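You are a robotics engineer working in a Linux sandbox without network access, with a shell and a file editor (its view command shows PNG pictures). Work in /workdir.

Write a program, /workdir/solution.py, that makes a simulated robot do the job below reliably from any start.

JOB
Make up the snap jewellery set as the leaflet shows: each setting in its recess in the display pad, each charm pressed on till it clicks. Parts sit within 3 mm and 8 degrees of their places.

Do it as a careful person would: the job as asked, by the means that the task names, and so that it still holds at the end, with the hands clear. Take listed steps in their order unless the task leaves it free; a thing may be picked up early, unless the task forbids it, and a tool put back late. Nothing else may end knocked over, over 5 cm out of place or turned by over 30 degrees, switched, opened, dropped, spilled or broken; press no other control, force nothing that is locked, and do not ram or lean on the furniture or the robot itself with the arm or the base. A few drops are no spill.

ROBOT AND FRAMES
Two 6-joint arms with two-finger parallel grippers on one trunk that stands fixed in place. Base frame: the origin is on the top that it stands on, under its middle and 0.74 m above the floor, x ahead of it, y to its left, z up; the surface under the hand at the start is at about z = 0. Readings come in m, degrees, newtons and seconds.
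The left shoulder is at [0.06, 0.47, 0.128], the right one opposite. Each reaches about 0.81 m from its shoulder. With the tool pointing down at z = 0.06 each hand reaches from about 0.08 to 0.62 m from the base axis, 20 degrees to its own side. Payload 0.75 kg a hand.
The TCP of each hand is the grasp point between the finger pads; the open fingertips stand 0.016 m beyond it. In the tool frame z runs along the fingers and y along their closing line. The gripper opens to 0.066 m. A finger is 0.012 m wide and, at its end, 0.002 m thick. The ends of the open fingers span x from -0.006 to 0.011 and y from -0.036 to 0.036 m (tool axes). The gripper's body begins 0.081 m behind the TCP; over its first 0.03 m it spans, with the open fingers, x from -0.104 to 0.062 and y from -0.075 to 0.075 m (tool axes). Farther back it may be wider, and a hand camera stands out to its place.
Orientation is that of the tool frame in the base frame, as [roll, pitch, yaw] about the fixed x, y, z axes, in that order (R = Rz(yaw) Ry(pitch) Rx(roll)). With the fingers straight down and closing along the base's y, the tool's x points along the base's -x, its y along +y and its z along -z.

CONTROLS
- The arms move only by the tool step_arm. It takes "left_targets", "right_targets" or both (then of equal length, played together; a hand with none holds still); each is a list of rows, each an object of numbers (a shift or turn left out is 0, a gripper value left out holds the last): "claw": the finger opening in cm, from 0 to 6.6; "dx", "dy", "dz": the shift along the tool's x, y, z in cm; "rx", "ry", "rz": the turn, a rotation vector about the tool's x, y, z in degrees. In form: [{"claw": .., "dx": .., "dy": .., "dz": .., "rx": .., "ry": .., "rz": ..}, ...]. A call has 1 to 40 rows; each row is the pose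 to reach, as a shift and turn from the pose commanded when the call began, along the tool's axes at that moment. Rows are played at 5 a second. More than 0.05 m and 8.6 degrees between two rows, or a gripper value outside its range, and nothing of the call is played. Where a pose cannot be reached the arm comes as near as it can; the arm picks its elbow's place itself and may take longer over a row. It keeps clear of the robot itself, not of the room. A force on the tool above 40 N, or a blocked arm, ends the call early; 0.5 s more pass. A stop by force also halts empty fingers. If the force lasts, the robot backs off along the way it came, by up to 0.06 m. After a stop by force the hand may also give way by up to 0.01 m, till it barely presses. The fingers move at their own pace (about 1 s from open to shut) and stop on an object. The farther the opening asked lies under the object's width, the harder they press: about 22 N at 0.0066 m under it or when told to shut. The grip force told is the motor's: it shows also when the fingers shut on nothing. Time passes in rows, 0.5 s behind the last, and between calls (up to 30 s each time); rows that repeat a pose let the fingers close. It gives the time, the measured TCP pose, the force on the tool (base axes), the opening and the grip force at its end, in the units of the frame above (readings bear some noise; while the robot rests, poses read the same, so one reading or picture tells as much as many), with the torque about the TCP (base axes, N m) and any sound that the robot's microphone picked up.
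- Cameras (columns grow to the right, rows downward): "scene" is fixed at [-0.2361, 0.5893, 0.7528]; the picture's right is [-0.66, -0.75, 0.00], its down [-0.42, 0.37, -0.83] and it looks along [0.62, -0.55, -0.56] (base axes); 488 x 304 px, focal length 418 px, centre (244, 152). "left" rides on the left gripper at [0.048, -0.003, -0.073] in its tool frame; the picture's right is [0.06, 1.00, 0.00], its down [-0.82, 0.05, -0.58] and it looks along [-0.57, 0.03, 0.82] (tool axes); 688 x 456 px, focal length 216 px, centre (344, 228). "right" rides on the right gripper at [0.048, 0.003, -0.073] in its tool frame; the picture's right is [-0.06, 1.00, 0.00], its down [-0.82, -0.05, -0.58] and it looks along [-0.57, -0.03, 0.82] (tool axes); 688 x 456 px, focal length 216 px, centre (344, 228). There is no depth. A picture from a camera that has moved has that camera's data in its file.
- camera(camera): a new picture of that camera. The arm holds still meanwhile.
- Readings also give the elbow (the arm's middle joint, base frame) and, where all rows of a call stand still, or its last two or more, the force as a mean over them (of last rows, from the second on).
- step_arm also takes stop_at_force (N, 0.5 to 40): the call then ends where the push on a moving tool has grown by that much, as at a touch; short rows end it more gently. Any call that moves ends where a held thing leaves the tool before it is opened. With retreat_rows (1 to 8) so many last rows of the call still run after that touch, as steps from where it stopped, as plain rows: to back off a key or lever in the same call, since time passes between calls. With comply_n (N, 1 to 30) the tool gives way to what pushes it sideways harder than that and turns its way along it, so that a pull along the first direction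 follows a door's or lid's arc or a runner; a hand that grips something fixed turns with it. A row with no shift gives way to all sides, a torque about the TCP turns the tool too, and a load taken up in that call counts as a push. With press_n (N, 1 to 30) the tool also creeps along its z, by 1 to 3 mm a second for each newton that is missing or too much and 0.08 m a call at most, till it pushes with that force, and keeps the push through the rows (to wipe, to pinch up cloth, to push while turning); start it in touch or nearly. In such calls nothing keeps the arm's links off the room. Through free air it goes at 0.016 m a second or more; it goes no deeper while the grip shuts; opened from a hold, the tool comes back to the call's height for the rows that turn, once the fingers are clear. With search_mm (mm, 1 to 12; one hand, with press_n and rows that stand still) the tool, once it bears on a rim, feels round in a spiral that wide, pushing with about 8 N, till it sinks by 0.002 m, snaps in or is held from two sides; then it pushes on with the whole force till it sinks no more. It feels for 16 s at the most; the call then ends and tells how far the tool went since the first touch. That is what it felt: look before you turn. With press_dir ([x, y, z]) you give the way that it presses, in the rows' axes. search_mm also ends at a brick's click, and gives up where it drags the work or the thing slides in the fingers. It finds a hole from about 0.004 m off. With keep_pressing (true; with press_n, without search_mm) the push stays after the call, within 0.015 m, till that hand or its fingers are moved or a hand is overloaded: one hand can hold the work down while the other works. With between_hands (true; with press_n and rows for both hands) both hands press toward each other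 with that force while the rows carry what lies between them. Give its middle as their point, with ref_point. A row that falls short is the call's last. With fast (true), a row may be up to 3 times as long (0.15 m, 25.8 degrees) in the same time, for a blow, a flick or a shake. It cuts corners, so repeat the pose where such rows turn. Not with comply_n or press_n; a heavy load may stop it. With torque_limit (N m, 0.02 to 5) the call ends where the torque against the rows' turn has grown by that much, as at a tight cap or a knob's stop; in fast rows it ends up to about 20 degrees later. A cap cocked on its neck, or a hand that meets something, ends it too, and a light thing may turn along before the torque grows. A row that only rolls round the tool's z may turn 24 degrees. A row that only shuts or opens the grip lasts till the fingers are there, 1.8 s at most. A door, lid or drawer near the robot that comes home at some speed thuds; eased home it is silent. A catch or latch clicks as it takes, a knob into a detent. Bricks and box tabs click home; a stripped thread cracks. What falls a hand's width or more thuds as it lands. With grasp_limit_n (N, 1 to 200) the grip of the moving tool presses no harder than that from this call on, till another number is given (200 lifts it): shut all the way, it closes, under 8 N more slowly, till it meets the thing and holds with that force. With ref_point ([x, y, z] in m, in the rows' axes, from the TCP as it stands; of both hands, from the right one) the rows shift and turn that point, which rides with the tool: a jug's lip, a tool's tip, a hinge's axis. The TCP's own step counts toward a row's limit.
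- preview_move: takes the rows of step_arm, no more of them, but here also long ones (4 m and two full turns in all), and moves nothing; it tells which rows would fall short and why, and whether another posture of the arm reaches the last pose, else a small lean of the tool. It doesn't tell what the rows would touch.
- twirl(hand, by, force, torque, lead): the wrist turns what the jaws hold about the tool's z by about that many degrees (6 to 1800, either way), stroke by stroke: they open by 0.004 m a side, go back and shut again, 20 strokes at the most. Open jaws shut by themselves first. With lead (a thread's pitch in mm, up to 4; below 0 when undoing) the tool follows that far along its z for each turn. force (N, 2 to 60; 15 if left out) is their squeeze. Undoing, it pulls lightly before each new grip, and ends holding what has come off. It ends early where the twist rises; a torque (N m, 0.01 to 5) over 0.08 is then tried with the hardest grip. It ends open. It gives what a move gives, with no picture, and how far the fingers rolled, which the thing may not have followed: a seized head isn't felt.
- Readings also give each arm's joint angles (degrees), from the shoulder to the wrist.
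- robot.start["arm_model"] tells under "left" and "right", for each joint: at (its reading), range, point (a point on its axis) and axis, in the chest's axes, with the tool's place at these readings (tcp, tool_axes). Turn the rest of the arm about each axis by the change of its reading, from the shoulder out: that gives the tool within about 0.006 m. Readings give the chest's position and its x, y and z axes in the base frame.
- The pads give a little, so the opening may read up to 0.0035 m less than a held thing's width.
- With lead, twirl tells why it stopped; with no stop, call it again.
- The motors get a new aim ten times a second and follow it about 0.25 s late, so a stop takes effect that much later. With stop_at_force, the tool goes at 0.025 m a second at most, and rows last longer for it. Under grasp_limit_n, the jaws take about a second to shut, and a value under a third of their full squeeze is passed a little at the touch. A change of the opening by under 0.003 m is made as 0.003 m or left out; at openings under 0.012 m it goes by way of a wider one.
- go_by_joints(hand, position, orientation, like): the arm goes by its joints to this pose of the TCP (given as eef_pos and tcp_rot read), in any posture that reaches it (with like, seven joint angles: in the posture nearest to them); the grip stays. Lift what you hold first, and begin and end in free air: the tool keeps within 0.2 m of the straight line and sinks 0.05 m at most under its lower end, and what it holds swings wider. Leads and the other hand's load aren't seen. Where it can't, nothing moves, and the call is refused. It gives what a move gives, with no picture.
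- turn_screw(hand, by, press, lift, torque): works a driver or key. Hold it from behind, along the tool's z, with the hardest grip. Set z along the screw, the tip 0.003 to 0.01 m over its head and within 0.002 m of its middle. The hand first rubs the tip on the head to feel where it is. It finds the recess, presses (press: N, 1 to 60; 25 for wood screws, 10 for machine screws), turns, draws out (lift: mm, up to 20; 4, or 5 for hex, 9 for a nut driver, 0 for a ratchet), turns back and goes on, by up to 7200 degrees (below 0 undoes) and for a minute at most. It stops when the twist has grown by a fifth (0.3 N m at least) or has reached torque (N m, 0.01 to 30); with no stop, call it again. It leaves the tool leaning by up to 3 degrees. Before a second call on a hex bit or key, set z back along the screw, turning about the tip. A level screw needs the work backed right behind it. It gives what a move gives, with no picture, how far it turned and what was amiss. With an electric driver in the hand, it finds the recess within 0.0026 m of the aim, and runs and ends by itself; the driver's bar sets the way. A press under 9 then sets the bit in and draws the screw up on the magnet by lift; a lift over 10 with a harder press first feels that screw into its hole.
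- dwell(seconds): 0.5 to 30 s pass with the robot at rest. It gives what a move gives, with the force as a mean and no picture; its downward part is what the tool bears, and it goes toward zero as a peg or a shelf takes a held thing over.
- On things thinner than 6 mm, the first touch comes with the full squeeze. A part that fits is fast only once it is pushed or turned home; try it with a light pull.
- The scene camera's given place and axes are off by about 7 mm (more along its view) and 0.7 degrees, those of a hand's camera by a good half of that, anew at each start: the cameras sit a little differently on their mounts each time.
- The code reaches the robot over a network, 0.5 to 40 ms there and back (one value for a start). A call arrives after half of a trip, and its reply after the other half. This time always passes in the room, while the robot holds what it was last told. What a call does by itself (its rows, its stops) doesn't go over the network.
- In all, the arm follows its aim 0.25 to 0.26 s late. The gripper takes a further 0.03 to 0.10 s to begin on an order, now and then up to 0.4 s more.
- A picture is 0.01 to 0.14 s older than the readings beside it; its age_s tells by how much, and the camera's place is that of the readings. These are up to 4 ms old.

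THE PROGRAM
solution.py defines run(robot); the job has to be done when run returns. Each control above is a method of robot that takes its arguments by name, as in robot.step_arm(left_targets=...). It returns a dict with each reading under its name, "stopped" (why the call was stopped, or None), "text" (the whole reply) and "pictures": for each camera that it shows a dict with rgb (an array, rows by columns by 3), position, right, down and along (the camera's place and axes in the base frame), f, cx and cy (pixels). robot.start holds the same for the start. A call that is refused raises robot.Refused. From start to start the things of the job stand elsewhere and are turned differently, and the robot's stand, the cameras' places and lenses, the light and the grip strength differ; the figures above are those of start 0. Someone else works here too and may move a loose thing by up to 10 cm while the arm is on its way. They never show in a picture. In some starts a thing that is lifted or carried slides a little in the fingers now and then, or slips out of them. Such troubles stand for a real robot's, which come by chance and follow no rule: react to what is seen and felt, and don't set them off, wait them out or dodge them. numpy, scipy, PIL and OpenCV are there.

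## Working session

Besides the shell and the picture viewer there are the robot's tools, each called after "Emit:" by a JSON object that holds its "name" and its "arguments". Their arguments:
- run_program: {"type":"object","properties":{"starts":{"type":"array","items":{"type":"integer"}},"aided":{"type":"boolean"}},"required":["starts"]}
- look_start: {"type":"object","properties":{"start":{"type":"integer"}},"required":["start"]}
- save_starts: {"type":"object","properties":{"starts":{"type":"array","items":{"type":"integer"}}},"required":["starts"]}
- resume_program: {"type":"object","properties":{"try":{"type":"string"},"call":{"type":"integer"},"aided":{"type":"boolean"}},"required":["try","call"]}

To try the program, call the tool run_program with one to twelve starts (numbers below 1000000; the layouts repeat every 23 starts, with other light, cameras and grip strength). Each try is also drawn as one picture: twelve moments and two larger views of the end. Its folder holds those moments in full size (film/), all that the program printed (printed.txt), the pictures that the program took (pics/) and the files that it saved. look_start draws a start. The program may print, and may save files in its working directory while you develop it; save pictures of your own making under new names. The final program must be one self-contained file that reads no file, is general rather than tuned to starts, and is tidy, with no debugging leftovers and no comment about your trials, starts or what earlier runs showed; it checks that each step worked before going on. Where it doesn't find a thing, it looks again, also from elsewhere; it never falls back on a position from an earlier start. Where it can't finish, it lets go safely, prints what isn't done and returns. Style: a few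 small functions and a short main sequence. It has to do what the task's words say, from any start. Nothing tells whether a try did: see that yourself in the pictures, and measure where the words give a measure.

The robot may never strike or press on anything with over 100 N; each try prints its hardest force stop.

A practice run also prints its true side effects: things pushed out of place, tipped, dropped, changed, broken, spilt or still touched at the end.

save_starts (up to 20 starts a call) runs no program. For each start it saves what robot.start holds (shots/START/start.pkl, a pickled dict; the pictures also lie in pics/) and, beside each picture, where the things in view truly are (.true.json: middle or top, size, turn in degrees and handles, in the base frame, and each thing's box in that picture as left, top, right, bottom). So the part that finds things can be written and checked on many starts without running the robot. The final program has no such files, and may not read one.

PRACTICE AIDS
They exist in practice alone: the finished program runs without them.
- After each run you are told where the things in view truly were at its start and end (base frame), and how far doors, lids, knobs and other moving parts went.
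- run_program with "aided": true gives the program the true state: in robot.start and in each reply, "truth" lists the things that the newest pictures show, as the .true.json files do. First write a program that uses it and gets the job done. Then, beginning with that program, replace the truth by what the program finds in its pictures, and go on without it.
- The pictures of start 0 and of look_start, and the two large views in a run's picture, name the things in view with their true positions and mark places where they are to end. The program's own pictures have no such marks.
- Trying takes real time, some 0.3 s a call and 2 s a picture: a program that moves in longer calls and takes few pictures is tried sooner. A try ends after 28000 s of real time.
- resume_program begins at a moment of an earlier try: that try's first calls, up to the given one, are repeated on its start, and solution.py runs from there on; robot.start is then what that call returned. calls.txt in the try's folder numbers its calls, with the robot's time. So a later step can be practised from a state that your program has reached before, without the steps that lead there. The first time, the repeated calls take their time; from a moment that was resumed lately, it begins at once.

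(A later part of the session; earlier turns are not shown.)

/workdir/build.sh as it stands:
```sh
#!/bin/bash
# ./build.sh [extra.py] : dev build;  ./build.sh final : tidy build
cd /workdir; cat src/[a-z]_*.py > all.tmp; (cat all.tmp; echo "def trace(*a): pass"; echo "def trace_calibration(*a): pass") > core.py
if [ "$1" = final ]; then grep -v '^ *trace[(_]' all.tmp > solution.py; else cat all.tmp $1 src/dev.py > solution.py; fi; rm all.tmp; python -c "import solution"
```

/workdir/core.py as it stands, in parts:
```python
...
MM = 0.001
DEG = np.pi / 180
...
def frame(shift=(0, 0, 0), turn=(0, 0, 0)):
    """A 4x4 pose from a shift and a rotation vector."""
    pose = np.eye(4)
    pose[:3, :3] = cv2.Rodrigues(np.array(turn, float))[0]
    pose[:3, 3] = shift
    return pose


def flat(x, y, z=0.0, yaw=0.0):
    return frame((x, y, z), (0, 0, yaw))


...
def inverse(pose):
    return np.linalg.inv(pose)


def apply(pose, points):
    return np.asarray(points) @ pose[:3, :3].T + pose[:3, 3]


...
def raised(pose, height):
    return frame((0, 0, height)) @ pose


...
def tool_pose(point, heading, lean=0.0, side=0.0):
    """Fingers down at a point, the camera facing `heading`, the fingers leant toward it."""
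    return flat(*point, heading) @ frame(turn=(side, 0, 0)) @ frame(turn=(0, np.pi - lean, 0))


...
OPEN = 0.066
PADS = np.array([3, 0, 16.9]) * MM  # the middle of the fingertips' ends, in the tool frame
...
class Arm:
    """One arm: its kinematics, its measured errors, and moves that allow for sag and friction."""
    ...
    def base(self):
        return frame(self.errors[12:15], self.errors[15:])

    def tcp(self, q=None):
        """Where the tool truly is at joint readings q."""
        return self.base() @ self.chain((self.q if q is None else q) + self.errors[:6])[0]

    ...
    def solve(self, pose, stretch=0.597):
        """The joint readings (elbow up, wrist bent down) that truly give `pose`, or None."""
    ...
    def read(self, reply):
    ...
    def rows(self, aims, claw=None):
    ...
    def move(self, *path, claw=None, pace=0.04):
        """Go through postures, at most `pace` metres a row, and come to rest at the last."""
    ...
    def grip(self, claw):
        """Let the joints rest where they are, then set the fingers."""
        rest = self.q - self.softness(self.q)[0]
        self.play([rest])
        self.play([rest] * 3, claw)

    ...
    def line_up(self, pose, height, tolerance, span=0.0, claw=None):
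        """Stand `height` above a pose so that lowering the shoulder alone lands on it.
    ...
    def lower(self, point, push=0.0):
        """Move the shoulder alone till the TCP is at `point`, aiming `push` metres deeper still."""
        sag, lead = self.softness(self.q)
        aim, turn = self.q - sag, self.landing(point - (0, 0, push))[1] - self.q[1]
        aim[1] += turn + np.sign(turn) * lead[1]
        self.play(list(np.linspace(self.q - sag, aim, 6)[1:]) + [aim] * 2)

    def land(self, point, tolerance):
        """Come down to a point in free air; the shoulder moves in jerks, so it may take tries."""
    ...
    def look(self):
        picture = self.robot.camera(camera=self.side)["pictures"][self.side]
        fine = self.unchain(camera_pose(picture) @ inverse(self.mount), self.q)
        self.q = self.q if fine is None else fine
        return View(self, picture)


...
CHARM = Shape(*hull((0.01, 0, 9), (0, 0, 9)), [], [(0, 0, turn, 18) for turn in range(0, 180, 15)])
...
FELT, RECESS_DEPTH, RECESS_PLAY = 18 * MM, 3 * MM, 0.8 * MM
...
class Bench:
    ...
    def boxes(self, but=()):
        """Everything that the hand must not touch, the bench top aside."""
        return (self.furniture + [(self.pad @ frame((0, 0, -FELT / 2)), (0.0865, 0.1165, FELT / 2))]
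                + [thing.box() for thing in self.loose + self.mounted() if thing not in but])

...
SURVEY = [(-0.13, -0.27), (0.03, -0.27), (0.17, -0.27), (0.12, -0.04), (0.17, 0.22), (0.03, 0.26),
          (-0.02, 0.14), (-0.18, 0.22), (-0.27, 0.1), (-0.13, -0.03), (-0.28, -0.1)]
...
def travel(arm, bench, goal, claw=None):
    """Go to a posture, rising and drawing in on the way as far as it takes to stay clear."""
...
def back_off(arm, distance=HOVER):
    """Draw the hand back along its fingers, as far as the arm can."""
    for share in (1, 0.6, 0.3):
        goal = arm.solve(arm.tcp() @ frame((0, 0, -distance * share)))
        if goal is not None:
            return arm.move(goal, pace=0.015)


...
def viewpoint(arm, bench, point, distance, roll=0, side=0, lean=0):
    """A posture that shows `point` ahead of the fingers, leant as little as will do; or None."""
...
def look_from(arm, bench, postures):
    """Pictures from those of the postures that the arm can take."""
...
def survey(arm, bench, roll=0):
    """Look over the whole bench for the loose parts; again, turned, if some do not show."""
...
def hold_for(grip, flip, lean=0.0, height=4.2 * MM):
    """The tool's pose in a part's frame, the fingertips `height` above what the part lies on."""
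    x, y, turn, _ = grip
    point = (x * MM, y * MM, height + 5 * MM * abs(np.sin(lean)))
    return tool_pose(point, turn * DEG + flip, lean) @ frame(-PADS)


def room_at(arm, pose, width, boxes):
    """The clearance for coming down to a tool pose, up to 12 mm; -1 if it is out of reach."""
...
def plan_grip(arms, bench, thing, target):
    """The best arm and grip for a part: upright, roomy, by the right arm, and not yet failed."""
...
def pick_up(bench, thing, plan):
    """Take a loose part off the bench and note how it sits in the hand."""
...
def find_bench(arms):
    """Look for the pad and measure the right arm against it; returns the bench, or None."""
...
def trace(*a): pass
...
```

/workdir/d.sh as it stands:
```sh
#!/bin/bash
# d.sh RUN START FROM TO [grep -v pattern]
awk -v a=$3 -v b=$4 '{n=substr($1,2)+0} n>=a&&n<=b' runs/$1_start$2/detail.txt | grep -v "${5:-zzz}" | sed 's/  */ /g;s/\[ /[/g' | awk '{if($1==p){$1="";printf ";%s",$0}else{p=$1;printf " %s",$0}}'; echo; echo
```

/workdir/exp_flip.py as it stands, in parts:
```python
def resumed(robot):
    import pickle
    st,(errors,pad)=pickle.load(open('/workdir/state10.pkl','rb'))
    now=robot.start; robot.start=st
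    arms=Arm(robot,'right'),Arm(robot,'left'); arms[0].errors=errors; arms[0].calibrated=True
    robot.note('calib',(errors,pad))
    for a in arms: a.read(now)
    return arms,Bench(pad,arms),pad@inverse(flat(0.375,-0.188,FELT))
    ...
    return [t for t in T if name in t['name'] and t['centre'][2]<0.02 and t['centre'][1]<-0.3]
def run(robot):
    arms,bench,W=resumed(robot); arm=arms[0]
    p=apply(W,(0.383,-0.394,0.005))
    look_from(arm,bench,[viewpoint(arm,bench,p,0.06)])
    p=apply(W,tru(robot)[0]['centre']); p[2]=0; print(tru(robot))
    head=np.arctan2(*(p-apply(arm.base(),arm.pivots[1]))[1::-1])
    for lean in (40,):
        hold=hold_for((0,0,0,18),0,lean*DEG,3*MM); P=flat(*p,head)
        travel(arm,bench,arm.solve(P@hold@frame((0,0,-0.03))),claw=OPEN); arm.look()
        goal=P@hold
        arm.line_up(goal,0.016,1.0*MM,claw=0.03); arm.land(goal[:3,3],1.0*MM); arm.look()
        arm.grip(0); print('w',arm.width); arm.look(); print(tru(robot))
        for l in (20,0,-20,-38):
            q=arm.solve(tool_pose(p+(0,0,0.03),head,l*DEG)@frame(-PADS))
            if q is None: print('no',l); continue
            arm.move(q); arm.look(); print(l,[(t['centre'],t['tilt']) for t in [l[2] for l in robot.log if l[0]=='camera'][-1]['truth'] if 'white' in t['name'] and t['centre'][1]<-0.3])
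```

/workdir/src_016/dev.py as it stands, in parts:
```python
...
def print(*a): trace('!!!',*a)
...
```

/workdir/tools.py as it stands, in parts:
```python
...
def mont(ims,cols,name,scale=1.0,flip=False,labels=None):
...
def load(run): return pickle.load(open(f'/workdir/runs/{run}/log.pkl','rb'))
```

View /workdir/v/a.png

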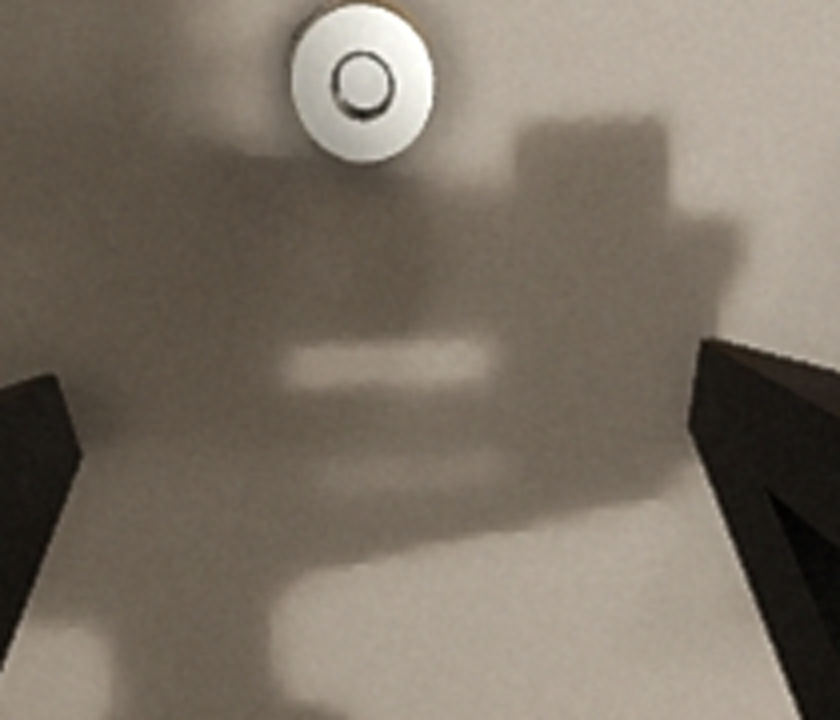

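```bash
cd /workdir && python - <<'E'
s=open('exp_flip.py').read()
s=s[:s.index('def run(robot):')]+'''def run(robot):
    arms,bench,W=resumed(robot); arm=arms[0]
    def show(tag):
        arm.look(); T=[l[2] for l in robot.log if l[0]=='camera'][-1]['truth']
        print(tag,(apply(arm.tcp(),PADS)/MM).round(1),arm.push,arm.width,[(t['centre'],t['tilt'],t['foot_top_z']) for t in T if 'white' in t['name'] and t['centre'][1]<-0.3])
    p=apply(W,(0.383,-0.394,0.005)); p[2]=0
    head=np.arctan2(*(p-apply(arm.base(),arm.pivots[1]))[1::-1])-80*DEG
    P=flat(*p,head)
    hold=hold_for((0,0,0,18),0,50*DEG,2*MM)
    travel(arm,bench,arm.solve(raised(P@hold,0.04)),claw=OPEN); show('hover')
    goal=P@hold
    arm.line_up(goal,0.016,1.0*MM,claw=0.03); arm.land(goal[:3,3],1.0*MM); show('down')
    arm.grip(0); show('grip')
    pose=lambda x,z,l: P@tool_pose((x,0,z),0,l*DEG)@frame(-PADS)
    arm.move(*[arm.solve(pose(0,0.03,l)) for l in (50,30,10,-10,-25,-38)],pace=0.015); show('turned')
    goal=pose(0,0.008,-38)
    arm.line_up(goal,0.016,2*MM); arm.lower(goal[:3,3],push=3*MM); show('touch')
    for x in (5,10,15,20,25,30):
        arm.move(arm.solve(pose(x*MM,0.003,-38))); show(f'drag{x}')
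    arm.grip(0.03); show('open')
    arm.move(arm.solve(pose(0.03,0.05,-20))); show('up')
'''
open('exp_flip.py','w').write(s)
E
./build.sh exp_flip.py
```

```text
(no output)
```

Emit:
{"name": "resume_program", "arguments": {"try": "016_start10", "call": 510, "aided": true}}

```text
start 10: the program ran to its end; ended at 833 s after 31 calls; force stops 0; side effects: none; picture: runs/018_start10/film.png
truly, at the start (base frame, m): hair slide middle [0.498, 0.059, 0.006], turned -94.0 degrees; long pendant middle [0.363, -0.001, 0.006], turned -170.0 degrees; heart brooch middle [0.295, -0.025, 0.006], turned -91.0 degrees; drop earring middle [0.234, -0.173, 0.006], turned 9.0 degrees; drop earring middle [0.17, -0.177, 0.006], turned 144.0 degrees; pink snap charm middle [0.363, -0.349, 0.006], turned -178.0 degrees; white snap charm middle [0.488, -0.152, 0.006], turned 117.0 degrees; blue snap charm middle [0.269, -0.36, 0.006], turned -112.0 degrees; pink snap charm middle [0.334, -0.464, 0.006], turned -161.0 degrees; green snap charm middle [0.476, -0.492, 0.006], turned -148.0 degrees; white snap charm middle [0.225, -0.519, 0.006], turned 101.0 degrees; pink snap charm middle [0.116, -0.266, 0.006], turned 132.0 degrees; blue snap charm middle [0.23, -0.246, 0.006], turned 109.0 degrees; green snap charm middle [0.342, -0.559, 0.006], turned -28.0 degrees; white snap charm middle [0.504, -0.374, 0.006], turned -85.0 degrees; yellow snap charm middle [0.227, -0.392, 0.006], turned 15.0 degrees
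truly, at the end (base frame, m): hair slide middle [0.428, -0.225, 0.021], turned -90.0 degrees; long pendant middle [0.352, -0.19, 0.021], turned -90.0 degrees; heart brooch middle [0.412, -0.118, 0.021], turned -88.0 degrees; drop earring middle [0.336, -0.128, 0.021], turned -90.0 degrees; drop earring middle [0.336, -0.252, 0.021], turned -90.0 degrees; pink snap charm middle [0.428, -0.18, 0.029], turned -162.0 degrees; white snap charm middle [0.428, -0.206, 0.029], turned -152.0 degrees; blue snap charm middle [0.425, -0.103, 0.029], turned -96.0 degrees; pink snap charm middle [0.374, -0.189, 0.029], turned -115.0 degrees; green snap charm middle [0.322, -0.19, 0.029], turned -144.0 degrees; white snap charm middle [0.396, -0.404, 0.009], turned 25.0 degrees; pink snap charm middle [0.428, -0.258, 0.029], turned 147.0 degrees; green snap charm middle [0.426, -0.132, 0.029], turned 17.0 degrees; white snap charm middle [0.348, -0.19, 0.029], turned -129.0 degrees; yellow snap charm middle [0.227, -0.392, 0.006], turned 15.0 degrees; yellow snap charm middle [0.11, -0.344, 0.006], turned 94.0 degrees
3 hover [ 384.4 -393.4   45.3] 0.1 0.066 [([0.383, -0.394, 0.006], 180, [0.0, 0.011])]
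6 down [ 384.5 -393.1    5.1] 1.9 0.0299 [([0.383, -0.394, 0.006], 180, [0.0, 0.011])]
9 grip [ 384.1 -393.     5.3] 2.3 0.0168 [([0.382, -0.395, 0.006], 180, [0.0, 0.011])]
11 turned [ 386.7 -392.9   29.5] 0.2 0.0168 [([0.384, -0.394, 0.028], 93, [0.017, 0.039])]
14 touch [ 387.3 -394.3   10.3] 12.9 0.0168 [([0.385, -0.396, 0.009], 92, [-0.002, 0.02])]
16 drag5 [ 387.5 -394.5   10.2] 19.8 0.0168 [([0.385, -0.396, 0.009], 90, [-0.002, 0.02])]
18 drag10 [ 387.8 -394.8   10.3] 15.7 0.0168 [([0.386, -0.396, 0.009], 89, [-0.002, 0.02])]
20 drag15 [ 388.4 -395.4   10.2] 16.1 0.0168 [([0.386, -0.397, 0.009], 88, [-0.002, 0.02])]
22 drag20 [ 389.4 -396.3   10.4] 16.1 0.0168 [([0.387, -0.397, 0.009], 87, [-0.002, 0.02])]
24 drag25 [ 393.6 -400.9   10.3] 12.7 0.0168 [([0.391, -0.402, 0.009], 87, [-0.002, 0.02])]
26 drag30 [ 396.  -404.    10.3] 12.5 0.0168 [([0.394, -0.405, 0.009], 87, [-0.002, 0.02])]
29 open [ 396.4 -404.8   10. ] 0.2 0.0298 [([0.398, -0.404, 0.009], 90, [-0.002, 0.02])]
31 up [ 397.2 -422.    49.1] -0.5 0.0298 [([0.396, -0.404, 0.009], 90, [-0.001, 0.019])]
real 64 cpu 1 calls 46
```

```bash
cd /workdir && python - <<'E'
from dev import *
L=[l for l in load('016_start10') if l[0]!='note']
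for i in (499,500,501,502): print(i,L[i][2]['clock'],L[i][2].get('right_eef_pos'),L[i][2].get('right_tcp_rot'),L[i][2].get('right_grip_width'),L[i][2].get('heard'),len(L[i][1].get('right_targets',[])))
print(L[501][2]['text'][:600])
print([(round(r['dx'],1),round(r['dy'],1),round(r['dz'],1),round(r['rz'])) for r in L[501][1]['right_targets']])
del L
L=[l for l in load('018_start10') if l[0]=='camera']
mont([np.asarray(l[2]['pictures']['right']['rgb'])[100:280,240:450] for l in (L[0],L[1],L[2],L[3],L[4],L[-2],L[-1])],4,'a',1.5)
E
```

```text
Traceback (most recent call last):
  File "<stdin>", line 3, in <module>
KeyError: 'clock'
```

View /workdir/v/a.png

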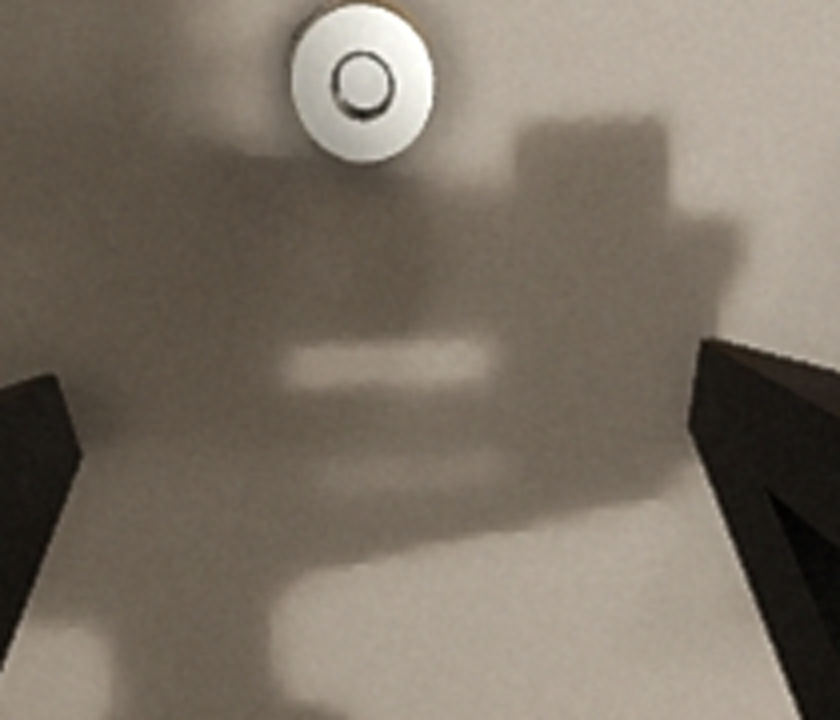

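```bash
cd /workdir && python - <<'E'
from dev import *
L=[l for l in load('016_start10') if l[0]!='note']
for i in (498,500,501,502): print(i,L[i][2].get('clock'),L[i][2].get('right_eef_pos'),L[i][2].get('right_tcp_rot'),L[i][2].get('right_grip_width'),L[i][2].get('heard'),len(L[i][1].get('right_targets',[])))
print(L[501][2]['text'][:400])
print([(round(r['dx'],1),round(r['dy'],1),round(r['dz'],1),round(r['rz'])) for r in L[501][1]['right_targets']])
del L
L=[l for l in load('018_start10') if l[0]=='camera']
mont([np.asarray(l[2]['pictures']['right']['rgb'])[100:280,240:450] for l in (L[0],L[1],L[2],L[3],L[4],L[-2],L[-1])],4,'a',1.5)
E
```

```text
498 787.1 [0.233, -0.5249, 0.0168] [-179.6, -5.4, 168.8] 0.0168 None 3
500 789.1 [0.2384, -0.527, 0.076] [-179.5, -5.5, 168.6] 0.0168 None 7
501 792.9 [0.4017, -0.3228, 0.096] [-178.6, -4.0, -80.5] 0.0 None 25
502 793.7 [0.402, -0.3232, 0.0961] [-178.6, -4.1, -80.4] 0.0 None 0
clock: 792.9
left_eef_pos: [0.3895, 0.4706, 0.2072]
left_tcp_rot: [179.7, 0.3, 180.0]
left_contact_force: [-0.5, -0.2, 0.4]
left_torque: [-0.01, 0.01, 0.0]
left_grip_width: 0.0657
left_grip_force: 0.0
left_joint angles: [0.0, -5.7, 0.0, 100.6, -0.3, 84.8, 0.0]
left_elbow: [0.089, 0.47, 0.432]
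right_eef_pos: [0.4017, -0.3228, 0.096]
right_tcp_rot: [-178.6, -4.0, -80.5]
right_contact_force: [-2.1, -
[(-1.3, 0.8, -0.3, -8), (-2.6, 1.8, -0.7, -16), (-3.9, 3.0, -1.2, -24), (-5.2, 4.3, -1.6, -32), (-6.4, 5.8, -1.9, -40), (-7.4, 7.4, -2.2, -48), (-8.4, 9.1, -2.5, -56), (-9.3, 10.9, -2.7, -64), (-10.0, 12.9, -2.9, -72), (-10.6, 14.9, -3.1, -80), (-11.1, 17.1, -3.2, -88), (-11.4, 19.3, -3.2, -96), (-11.5, 21.6, -3.2, -104), (-11.5, 23.9, -3.2, -111), (-11.3, 26.3, -3.1, -119), (-11.0, 28.8, -3.0, -127), (-10.4, 31.2, -2.8, -135), (-9.7, 33.6, -2.6, -143), (-8.8, 35.9, -2.4, -151), (-7.8, 38.1, -2.1, -158), (-6.6, 40.3, -1.8, -165), (-5.3, 42.4, -1.4, -172), (-3.8, 44.4, -1.1, 179), (-3.8, 44.4, -1.1, 179), (-3.8, 44.4, -1.1, 179)]
```

View /workdir/v/a.png

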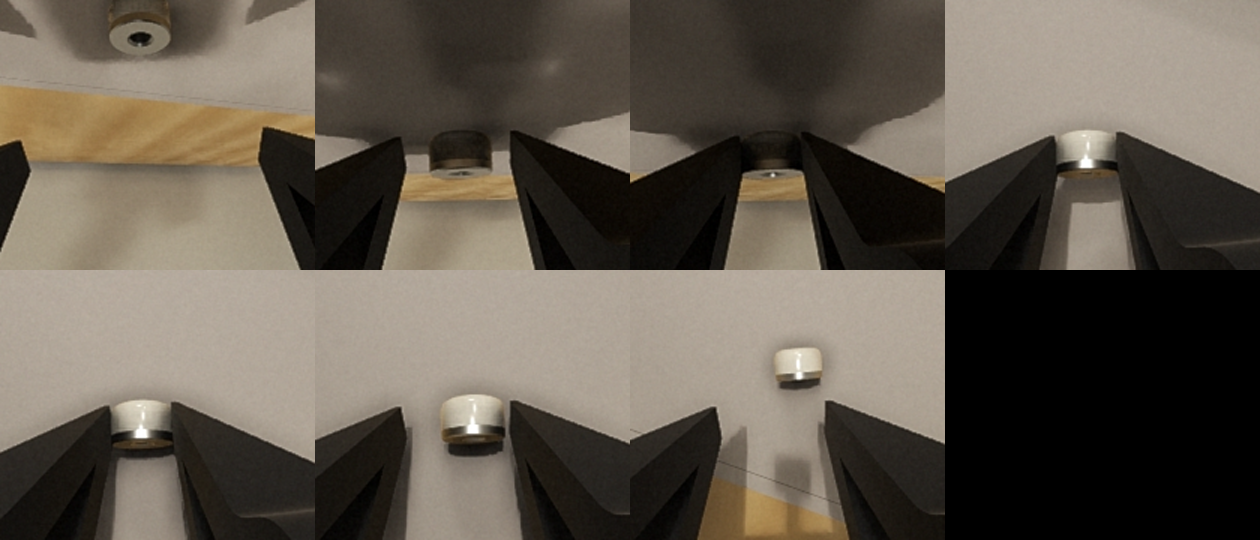

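```bash
cd /workdir && cat > exp_fall.py <<'E'


TIPPING = np.linspace(50, -40, 7) * DEG
def tipping_poses(pose, begin, end):
    heights = [begin] + [0.03] * len(TIPPING) + [end]
    leans = [TIPPING[0], *TIPPING, TIPPING[-1]]
    return [pose @ tool_pose((0, 0, z), 0, lean) @ frame((0, 0, MM) - PADS) for z, lean in zip(heights, leans)]
def tip_over(arm, bench, poses):
    take, *turning, leave = poses
    travel(arm, bench, arm.solve(raised(take, 0.04)), claw=OPEN)
    arm.line_up(take, 0.016, 1.2 * MM, claw=0.036)
    arm.land(take[:3, 3], 1.3 * MM)
    arm.grip(0); w=arm.width
    arm.move(*map(arm.solve, turning), pace=0.015)
    arm.line_up(leave, 0.016, 2 * MM)
    arm.lower(leave[:3, 3])
    trace('tipped',w,((arm.tcp()-leave)[:3,3]/MM).round(1),arm.push)
    arm.grip(0.032)
    back_off(arm)
def run(robot):
    arms = Arm(robot, "right"), Arm(robot, "left"); arm=arms[0]
    bench = find_bench(arms); survey(arm,bench)
    done=[]; rng=np.random.default_rng(int(abs(robot.start['right_eef_pos'][0])*1e4))
    charms=[t for t in bench.loose if t.shape is CHARM]; charms=[charms[i] for i in rng.permutation(len(charms))]
    for t in charms:
        if len(done)>=6: break
        bearing=np.arctan2(*(t.pose[:3,3]-apply(arm.base(),arm.pivots[1]))[1::-1])
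        for d in rng.permutation([-90,-70,-110,-50,-130]):
            P=flat(*t.pose[:2,3],0,bearing+d*DEG)
            if all(room_at(arm,p,0.036,bench.boxes(but=[t]))>3*MM for p in tipping_poses(P,5.5*MM,9*MM)): break
        else: continue
        try:
            tip_over(arm,bench,tipping_poses(P,5.5*MM,9*MM))
            if len(done)%2: tip_over(arm,bench,tipping_poses(P,9*MM,5.5*MM))
        except Mishap as e: print(e); back_off(arm)
        done.append(t)
    for t in [t for t in charms if t not in done][:4]:
        try:
            plan=plan_grip(arms[:1],bench,t,None); pick_up(bench,t,plan)
            goal=arm.solve(arm.tcp()@frame((0.07,0.07,-0.02)))
            if goal is None: goal=arm.solve(arm.tcp()@frame((-0.07,-0.07,-0.02)))
            aims=list(np.linspace(arm.aim,goal,6)[1:]); rows=arm.rows(aims)
            for r in rows['right_targets'][1:]: r['claw']=2.4
            arm.read(robot.step_arm(**rows)); arm.aim=aims[-1]; arm.load=None; done.append(t); trace('dropped',t.kind,t.pose[:3,3].round(3))
        except Mishap as e: print(e); back_off(arm)
    pts=apply(bench.floor, [(x, y, 0) for x, y in SURVEY])
    def resurvey(): return look_from(arm, bench, [viewpoint(arm, bench, p, 0.22, 0, lean=-8) for p in pts])
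    resurvey()
    T={(t['name'],tuple(t['centre'])):t for l in robot.log[-40:] if l[0]=='camera' for t in l[2]['truth'] if 'snap charm' in t['name']}
    W=bench.pad@inverse(flat(0.375,-0.188,FELT))
    odd=[t for t in T.values() if t['tilt']>10]
    print('odd',[(t['name'][:3],t['tilt'],t['centre']) for t in odd])
    def close(p): return look_from(arm, bench, [viewpoint(arm, bench, p, 0.07, roll) for roll in (0,60)])
    for t in odd: close(apply(W,t['centre'])*(1,1,0))
E
./build.sh exp_fall.py
```

```text
(no output)
```

Emit:
{"name": "run_program", "arguments": {"starts": [0,10,12,14,5], "aided": true}}

```text
start 0: the program ran to its end; ended at 282 s after 172 calls; force stops 1, the hardest at 40 N; side effects: none; picture: runs/019_start0/film.png
truly, at the start (base frame, m): hair slide middle [0.479, 0.023, 0.006], turned -94.0 degrees; long pendant middle [0.382, 0.059, 0.006], turned -93.0 degrees; heart brooch middle [0.308, -0.022, 0.006], turned -88.0 degrees; drop earring middle [0.237, 0.069, 0.006], turned -23.0 degrees; drop earring middle [0.296, 0.052, 0.006], turned 165.0 degrees; pink snap charm middle [0.207, -0.259, 0.006], turned -89.0 degrees; white snap charm middle [0.096, -0.333, 0.006], turned 21.0 degrees; blue snap charm middle [0.412, -0.377, 0.006], turned 175.0 degrees; pink snap charm middle [0.564, -0.446, 0.006], turned -162.0 degrees; green snap charm middle [0.496, -0.373, 0.006], turned 27.0 degrees; white snap charm middle [0.195, -0.537, 0.006], turned 66.0 degrees; pink snap charm middle [0.25, -0.049, 0.006], turned 146.0 degrees; blue snap charm middle [0.222, -0.429, 0.006], turned 148.0 degrees; green snap charm middle [0.184, -0.165, 0.006], turned -11.0 degrees; white snap charm middle [0.355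, -0.543, 0.006], turned -116.0 degrees; yellow snap charm middle [0.313, -0.487, 0.006], turned -149.0 degrees
truly, at the end (base frame, m): hair slide middle [0.479, 0.023, 0.006], turned -94.0 degrees; long pendant middle [0.382, 0.059, 0.006], turned -93.0 degrees; heart brooch middle [0.308, -0.022, 0.006], turned -88.0 degrees; drop earring middle [0.237, 0.069, 0.006], turned -23.0 degrees; drop earring middle [0.296, 0.052, 0.006], turned 165.0 degrees; pink snap charm middle [0.211, -0.258, 0.009], turned -125.0 degrees; white snap charm middle [0.085, -0.316, 0.006], turned 14.0 degrees; pink snap charm middle [0.564, -0.446, 0.006], turned -162.0 degrees; white snap charm middle [0.195, -0.537, 0.006], turned 66.0 degrees; pink snap charm middle [0.272, -0.047, 0.006], turned 25.0 degrees; blue snap charm middle [0.222, -0.429, 0.006], turned 148.0 degrees; green snap charm middle [0.186, -0.163, 0.009], turned 28.0 degrees; white snap charm middle [0.352, -0.527, 0.006], turned -116.0 degrees; yellow snap charm middle [0.313, -0.487, 0.006], turned -149.0 degrees; yellow snap charm middle [0.258, -0.387, 0.006], turned 168.0 degrees; moulding base plate middle [0.375, 0.374, 0.033], turned -90.0 degrees
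132 row 3 (right hand): the force on the tool passed its limit at 40 N (the readings are from after the stop)
156 odd [('pin', 90, [0.211, -0.258, 0.009]), ('pin', 180, [0.272, -0.047, 0.006]), ('gre', 90, [0.186, -0.163, 0.009]), ('yel', 180, [0.258, -0.387, 0.006])]
real 450 cpu 43 calls 221

start 10: the program ran to its end; ended at 311 s after 197 calls; force stops 0; side effects: none; picture: runs/019_start10/film.png
truly, at the start (base frame, m): hair slide middle [0.498, 0.059, 0.006], turned -94.0 degrees; long pendant middle [0.363, -0.001, 0.006], turned -170.0 degrees; heart brooch middle [0.295, -0.025, 0.006], turned -91.0 degrees; drop earring middle [0.234, -0.173, 0.006], turned 9.0 degrees; drop earring middle [0.17, -0.177, 0.006], turned 144.0 degrees; pink snap charm middle [0.363, -0.349, 0.006], turned -178.0 degrees; white snap charm middle [0.488, -0.152, 0.006], turned 117.0 degrees; blue snap charm middle [0.269, -0.36, 0.006], turned -112.0 degrees; pink snap charm middle [0.334, -0.464, 0.006], turned -161.0 degrees; green snap charm middle [0.476, -0.492, 0.006], turned -148.0 degrees; white snap charm middle [0.225, -0.519, 0.006], turned 101.0 degrees; pink snap charm middle [0.116, -0.266, 0.006], turned 132.0 degrees; blue snap charm middle [0.23, -0.246, 0.006], turned 109.0 degrees; green snap charm middle [0.342, -0.559, 0.006], turned -28.0 degrees; white snap charm middle [0.504, -0.374, 0.006], turned -85.0 degrees; yellow snap charm middle [0.227, -0.392, 0.006], turned 15.0 degrees
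truly, at the end (base frame, m): hair slide middle [0.498, 0.059, 0.006], turned -94.0 degrees; long pendant middle [0.363, -0.001, 0.006], turned -170.0 degrees; heart brooch middle [0.295, -0.025, 0.006], turned -91.0 degrees; drop earring middle [0.234, -0.173, 0.006], turned 9.0 degrees; drop earring middle [0.17, -0.177, 0.006], turned 144.0 degrees; white snap charm middle [0.488, -0.152, 0.006], turned 117.0 degrees; blue snap charm middle [0.263, -0.328, 0.006], turned 133.0 degrees; pink snap charm middle [0.326, -0.502, 0.006], turned 148.0 degrees; green snap charm middle [0.505, -0.485, 0.006], turned -44.0 degrees; white snap charm middle [0.225, -0.519, 0.006], turned 101.0 degrees; pink snap charm middle [0.119, -0.266, 0.009], turned -125.0 degrees; blue snap charm middle [0.233, -0.245, 0.009], turned 34.0 degrees; green snap charm middle [0.421, -0.577, 0.006], turned -28.0 degrees; yellow snap charm middle [0.238, -0.397, 0.006], turned 40.0 degrees; yellow snap charm middle [0.104, -0.329, 0.006], turned 85.0 degrees; moulding base plate middle [0.375, 0.374, 0.033], turned -90.0 degrees
102 row 8 (right hand): the held thing left the tool
141 it is no longer there
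173 odd [('blu', 180, [0.263, -0.328, 0.006]), ('pin', 90, [0.119, -0.266, 0.009]), ('blu', 90, [0.233, -0.245, 0.009]), ('whi', 90, [0.502, -0.376, 0.009]), ('pin', 180, [0.326, -0.502, 0.006]), ('gre', 180, [0.505, -0.485, 0.006]), ('yel', 180, [0.238, -0.397, 0.006])]
real 498 cpu 45 calls 250

start 12: the program ran to its end; ended at 319 s after 198 calls; force stops 0; side effects: none; picture: runs/019_start12/film.png
truly, at the start (base frame, m): hair slide middle [0.465, 0.014, 0.006], turned -82.0 degrees; long pendant middle [0.367, 0.064, 0.006], turned -100.0 degrees; heart brooch middle [0.364, -0.022, 0.006], turned -103.0 degrees; drop earring middle [0.243, 0.065, 0.006], turned 63.0 degrees; drop earring middle [0.254, -0.026, 0.006], turned -22.0 degrees; pink snap charm middle [0.227, -0.115, 0.006], turned -38.0 degrees; white snap charm middle [0.073, -0.337, 0.006], turned -18.0 degrees; blue snap charm middle [0.263, -0.355, 0.006], turned -146.0 degrees; pink snap charm middle [0.151, -0.307, 0.006], turned 113.0 degrees; green snap charm middle [0.192, -0.389, 0.006], turned -22.0 degrees; white snap charm middle [0.199, -0.178, 0.006], turned -176.0 degrees; pink snap charm middle [0.234, -0.299, 0.006], turned -137.0 degrees; blue snap charm middle [0.494, -0.086, 0.006], turned 147.0 degrees; green snap charm middle [0.305, -0.332, 0.006], turned 166.0 degrees; white snap charm middle [0.499, -0.474, 0.006], turned -179.0 degrees; yellow snap charm middle [0.49, -0.238, 0.006], turned -113.0 degrees
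truly, at the end (base frame, m): hair slide middle [0.465, 0.014, 0.006], turned -82.0 degrees; long pendant middle [0.367, 0.064, 0.006], turned -100.0 degrees; heart brooch middle [0.364, -0.022, 0.006], turned -103.0 degrees; drop earring middle [0.243, 0.065, 0.006], turned 63.0 degrees; drop earring middle [0.254, -0.026, 0.006], turned -22.0 degrees; pink snap charm middle [0.227, -0.115, 0.006], turned -38.0 degrees; white snap charm middle [0.073, -0.337, 0.006], turned -18.0 degrees; blue snap charm middle [0.267, -0.357, 0.009], turned -150.0 degrees; pink snap charm middle [0.156, -0.306, 0.006], turned 29.0 degrees; green snap charm middle [0.192, -0.389, 0.006], turned -22.0 degrees; white snap charm middle [0.193, -0.177, 0.006], turned 179.0 degrees; pink snap charm middle [0.237, -0.3, 0.009], turned -114.0 degrees; blue snap charm middle [0.475, -0.077, 0.006], turned 141.0 degrees; green snap charm middle [0.305, -0.332, 0.006], turned 166.0 degrees; white snap charm middle [0.484, -0.469, 0.006], turned -179.0 degrees; yellow snap charm middle [0.502, -0.203, 0.006], turned 70.0 degrees
178 odd [('blu', 90, [0.267, -0.357, 0.009]), ('pin', 180, [0.156, -0.306, 0.006]), ('pin', 90, [0.237, -0.3, 0.009]), ('yel', 180, [0.502, -0.203, 0.006]), ('yel', 180, [0.335, -0.403, 0.006])]
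real 506 cpu 44 calls 250

start 14: the program ran to its end; ended at 378 s after 227 calls; force stops 1, the hardest at 41 N; side effects: none; picture: runs/019_start14/film.png
truly, at the start (base frame, m): hair slide middle [0.493, 0.004, 0.006], turned -96.0 degrees; long pendant middle [0.402, 0.035, 0.006], turned -119.0 degrees; heart brooch middle [0.305, 0.023, 0.006], turned 176.0 degrees; drop earring middle [0.094, -0.054, 0.006], turned -16.0 degrees; drop earring middle [0.497, 0.111, 0.006], turned -49.0 degrees; pink snap charm middle [0.355, -0.35, 0.006], turned 170.0 degrees; white snap charm middle [0.462, -0.412, 0.006], turned -88.0 degrees; blue snap charm middle [0.295, -0.38, 0.006], turned 112.0 degrees; pink snap charm middle [0.299, -0.544, 0.006], turned -152.0 degrees; green snap charm middle [0.183, -0.361, 0.006], turned -110.0 degrees; white snap charm middle [0.368, -0.039, 0.006], turned 64.0 degrees; pink snap charm middle [0.213, -0.46, 0.006], turned 150.0 degrees; green snap charm middle [0.512, -0.299, 0.006], turned 67.0 degrees; white snap charm middle [0.406, -0.477, 0.006], turned 78.0 degrees; yellow snap charm middle [0.252, -0.289, 0.006], turned 90.0 degrees; yellow snap charm middle [0.237, -0.051, 0.006], turned -46.0 degrees
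truly, at the end (base frame, m): hair slide middle [0.493, 0.004, 0.006], turned -96.0 degrees; long pendant middle [0.402, 0.035, 0.006], turned -119.0 degrees; heart brooch middle [0.305, 0.023, 0.006], turned 176.0 degrees; drop earring middle [0.094, -0.054, 0.006], turned -16.0 degrees; drop earring middle [0.497, 0.111, 0.006], turned -49.0 degrees; white snap charm middle [0.4, -0.019, 0.006], turned 179.0 degrees; yellow snap charm middle [0.235, -0.053, 0.006], turned -47.0 degrees; corner post middle [0.438, 0.129, 0.022], turned 0.0 degrees; display pad middle [0.375, -0.188, 0.009], turned -90.0 degrees; long wall middle [0.38, 0.159, 0.024], turned -90.0 degrees; long wall middle [0.35, 0.159, 0.024], turned -90.0 degrees; moulding base plate middle [0.375, 0.374, 0.033], turned -90.0 degrees; wall rack middle [0.335, 0.159, 0.008], turned -90.0 degrees; corner post middle [0.438, 0.184, 0.022], turned 0.0 degrees; short wall middle [0.32, 0.159, 0.024], turned -90.0 degrees; short wall middle [0.29, 0.159, 0.024], turned -90.0 degrees
104 something is in the way of the fingers
129 row 7 (right hand): the force on the tool passed its limit at 41 N (the readings are from after the stop)
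177 the fingers did not close on it
219 odd [('blu', 180, [0.304, -0.383, 0.006]), ('whi', 180, [0.4, -0.019, 0.006])]
real 537 cpu 42 calls 272

start 5: the program ran to its end; ended at 238 s after 131 calls; force stops 0; side effects: none; picture: runs/019_start5/film.png
truly, at the start (base frame, m): hair slide middle [0.491, 0.028, 0.006], turned -102.0 degrees; long pendant middle [0.382, -0.006, 0.006], turned 175.0 degrees; heart brooch middle [0.233, -0.114, 0.006], turned -121.0 degrees; drop earring middle [0.188, -0.019, 0.006], turned 70.0 degrees; drop earring middle [0.32, 0.011, 0.006], turned 113.0 degrees; pink snap charm middle [0.347, -0.539, 0.006], turned 153.0 degrees; white snap charm middle [0.186, -0.346, 0.006], turned -85.0 degrees; blue snap charm middle [0.272, -0.545, 0.006], turned -153.0 degrees; pink snap charm middle [0.28, -0.381, 0.006], turned -170.0 degrees; green snap charm middle [0.377, -0.382, 0.006], turned -82.0 degrees; white snap charm middle [0.219, -0.281, 0.006], turned -130.0 degrees; pink snap charm middle [0.353, -0.42, 0.006], turned 127.0 degrees; blue snap charm middle [0.539, -0.445, 0.006], turned 165.0 degrees; green snap charm middle [0.387, -0.468, 0.006], turned 59.0 degrees; white snap charm middle [0.488, -0.163, 0.006], turned -2.0 degrees; yellow snap charm middle [0.197, -0.215, 0.006], turned 138.0 degrees
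truly, at the end (base frame, m): hair slide middle [0.491, 0.028, 0.006], turned -102.0 degrees; long pendant middle [0.382, -0.006, 0.006], turned 175.0 degrees; heart brooch middle [0.233, -0.114, 0.006], turned -121.0 degrees; drop earring middle [0.188, -0.019, 0.006], turned 70.0 degrees; drop earring middle [0.32, 0.011, 0.006], turned 113.0 degrees; pink snap charm middle [0.347, -0.539, 0.006], turned 153.0 degrees; blue snap charm middle [0.272, -0.545, 0.006], turned -153.0 degrees; pink snap charm middle [0.28, -0.381, 0.006], turned -170.0 degrees; white snap charm middle [0.228, -0.283, 0.009], turned -173.0 degrees; pink snap charm middle [0.354, -0.422, 0.006], turned 160.0 degrees; green snap charm middle [0.387, -0.468, 0.006], turned 59.0 degrees; white snap charm middle [0.488, -0.163, 0.006], turned -2.0 degrees; yellow snap charm middle [0.203, -0.215, 0.009], turned -160.0 degrees; yellow snap charm middle [0.495, -0.234, 0.006], turned 61.0 degrees; moulding base plate middle [0.375, 0.374, 0.033], turned -90.0 degrees; display pad middle [0.375, -0.188, 0.009], turned -90.0 degrees
130 ", line 274, in lower
    self.play(list(np.linspace(self.q - sag, aim, 6)[1:]) + [aim] * 2)
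    ~~~~~~~~~^^^^^^^^^^^^^^^^^^^^^^^^^^^^^^^^^^^^^^^^^^^^^^^^^^^^^^^^^
  File "solution.py", line 204, in play
    reply = self.robot.step_arm(**self.rows(aims, claw))
  File "solution.py", line 1510, in g
    r=f(**k); s.log.append((name,k,r)); return r
           ~~~~~~~~~~~~^^
Refused: row 1 steps farther than a row can; nothing moved

real 358 cpu 36 calls 153
```

```bash
cd /workdir && for s in 0 10 12 14 5; do ./d.sh 019 $s 46 300 'fit\|found\|line\|File\|~\|self\.\|r=f\|return\|raise' | cut -c1-1700; done
```

```text
 [46] land 0.0 0.6 5.2 [51] tipped 0.0164 [3.1 0.1 2.6] 10.9 [58] land 0.0 0.8 6.6 [63] tipped 0.0164 [3.7 -1.4 3.2] 14.9 [69] land 0.0 0.1 0.9 [74] tipped 0.0168 [5.6 -2.4 5.5] 20.9 [81] land 0.0 0.1 1.1 [86] tipped 0.0168 [2.1 0.9 2.4] 8.0 [93] land 0.0 -0.0 0.9 [96] grip -1.2 [-0.9 -0.2 0.1] [98] dropped pink [0.25 -0.054 0. ] [103] land 0.0 -0.6 -0.4 [106] grip -1.2 [-1.3 -0.1 -0.8] [108] dropped white [0.355 -0.548 0. ] [112] land 0.0 0.6 0.3 [115] grip -1.2 [0.5 -0.1 1.1] [117] dropped white [0.096 -0.338 0. ] [129] land 0.0 5.4 9.7 [131] land 3.0 11.5 18.4 [132] !!! the move was stopped: stopped in row 3 (right hand): the force on the tool passed its limit at 40 N (the readings are from after the stop); the commanded pose is now the measured one [156] !!! odd [('pin', 90, [0.211, -0.258, 0.009]), ('pin', 180, [0.272, -0.047, 0.006]), ('gre', 90, [0.186, -0.163, 0.009]), ('yel', 180, [0.258, -0.387, 0.006])]

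 [46] land 0.0 0.8 5.1 [51] tipped 0.0165 [3.8 1.2 2.4] 14.0 [58] land 0.0 0.6 9.3 [63] tipped 0.0164 [4.6 -3. 3.9] 22.3 [72] land 0.0 -0.7 0.3 [77] tipped 0.0164 [8.5 -2.1 5.7] 24.1 [88] land 0.0 0.8 3.6 [93] tipped 0.0164 [2.1 0.2 3.2] 10.5 [99] land 0.0 1.0 3.5 [102] !!! the move was stopped: stopped in row 8 (right hand): the held thing left the tool; the commanded pose is now the measured one [112] land 0.0 0.7 4.7 [117] tipped 0.0164 [1.6 -0.9 3.7] 5.0 [124] land 0.0 -0.5 0.9 [127] grip -1.2 [-1.6 -0.1 -0.5] [129] dropped pink [0.338 -0.464 0. ] [134] land 0.0 0.4 0.3 [137] grip -1.4 [0.5 -0.1 0.4] [139] dropped yellow [0.114 -0.344 0. ] [141] !!! it is no longer there [146] land 0.0 0.6 0.5 [149] grip -1.1 [-1.2 -0.2 0.3] [151] dropped green [0.481 -0.49 0. ] [173] !!! odd [('blu', 180, [0.263, -0.328, 0.006]), ('pin', 90, [0.119, -0.266, 0.009]), ('blu', 90, [0.233, -0.245, 0.009]), ('whi', 90, [0.502, -0.376, 0.009]), ('pin', 180, [0.326, -0.502, 0.006]), ('gre', 180, [0.505, -0.485, 0.006]), ('yel', 180, [0.238, -0.397, 0.006])]

 [49] land 0.0 0.1 8.6 [54] tipped 0.0167 [3. 1.1 1.7] 8.9 [60] land 0.0 0.2 5.4 [65] tipped 0.0165 [1.5 -1.8 3.2] 11.7 [71] land 0.0 -0.4 0.9 [76] tipped 0.0167 [4. -2.2 5.3] 16.2 [83] land 0.0 0.6 0.6 [89] tipped 0.0167 [3.4 -1.4 2.9] 13.0 [95] land 0.0 0.5 5.3 [100] tipped 0.0167 [3.1 0.7 1.5] 10.9 [106] land 0.0 0.4 0.8 [111] tipped 0.0167 [4.7 0.8 4.1] 18.7 [119] land 0.0 0.1 0.8 [122] grip -1.0 [-0. 0.2 0.2] [124] dropped yellow [0.497 -0.23 0. ] [129] land 0.0 0.7 0.4 [132] grip -1.3 [-1.1 -0. 1. ] [134] dropped white [0.506 -0.468 0. ] [140] land 0.0 -1.2 -0.6 [143] grip -1.0 [-2.3 0.1 -0.9] [145] dropped blue [0.501 -0.081 0. ] [149] land 0.0 2.0 0.8 [151] land 1.2 0.9 -0.2 [154] grip -1.3 [-1.7 -0.2 1.3] [156] dropped white [0.206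 -0.172 0. ] [178] !!! odd [('blu', 90, [0.267, -0.357, 0.009]), ('pin', 180, [0.156, -0.306, 0.006]), ('pin', 90, [0.237, -0.3, 0.009]), ('yel', 180, [0.502, -0.203, 0.006]), ('yel', 180, [0.335, -0.403, 0.006])]

 [50] land 0.0 1.4 7.9 [52] land 0.9 1.1 9.0 [57] tipped 0.0 [1.3 -1.5 -0.7] 0.3 [69] land 0.0 1.5 14.5 [71] land 0.9 1.3 18.8 [76] tipped 0.0 [8.6 1.3 7.1] 17.0 [90] land 0.0 8.3 0.9 [92] land 3.0 18.3 -0.1 [94] land 3.0 23.6 0.2 [96] land 3.0 30.3 1.3 [98] land 3.0 35.7 0.9 [100] land 3.0 41.4 0.9 [102] land 3.0 47.5 -0.2 [104] land 3.0 52.3 1.6; !!! something is in the way of the fingers [115] land 0.0 10.6 1.3 [117] land 3.0 3.7 4.6 [119] land 3.0 3.7 13.6 [121] land 3.0 3.9 22.2 [123] land 3.0 4.3 24.8 [125] land 3.0 4.6 30.0 [127] land 3.0 5.1 35.5 [129] !!! the move was stopped: stopped in row 7 (right hand): the force on the tool passed its limit at 41 N (the readings are from after the stop); the commanded pose is now the measured one [138] land 0.0 1.3 10.7 [140] land 0.8 1.3 16.3 [145] tipped 0.0155 [4.4 -1.5 5.3] 20.7 [152] land 0.0 -0.7 0.1 [157] tipped 0.0166 [5. -0.5 5.9] 17.0 [164] land 0.0 2.3 0.9 [166] land 1.4 -1.4 0.6 [169] grip -1.0 [-0.8 -0.2 -2.1] [171] dropped yellow [0.257 -0.061 0. ] [175] land 0.0 -0.5 0.3 [177] !!! the fingers did not close on it [183] land 0.0 0.2 -1.7 [186] grip -1.0 [0.6 0.1 0.8] [188] dropped pink [0.237 -0.471 0. ] [192] land 0.0 1.2 0.5 [195] grip -1.0 [1.2 -0. 1.3] [197] dropped white [0.387 -0.048 0. ] [219] !!! odd [('blu', 180, [0.304, -0.383, 0.006]), ('whi', 180, [0.4, -0.019, 0.006])]

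 [46] land 0.0 1.3 5.4 [51] tipped 0.0168 [2.2 0.4 2.7] 12.4 [57] land 0.0 0.7 3.7 [62] tipped 0.0164 [1.3 -0.6 3.6] 12.1 [70] land 0.0 -0.7 1.3 [75] tipped 0.0168 [1.7 -0.1 3.3] 10.1 [81] land 0.0 1.2 2.3 [86] tipped 0.0168 [2.8 -1.2 2.3] 10.0 [92] land 0.0 1.2 6.4 [97] tipped 0.0168 [1.5 -1.9 1.4] 3.5 [103] land 0.0 -0.8 1.2 [108] tipped 0.0168 [1.9 -1.4 5. ] 8.4 [122] land 0.0 21.2 0.3 [124] land 3.0 36.1 1.2 [126] land 3.0 55.9 1.3 [128] land 3.0 76.8 1.5 [130] land 3.0 96.1 0.8
```

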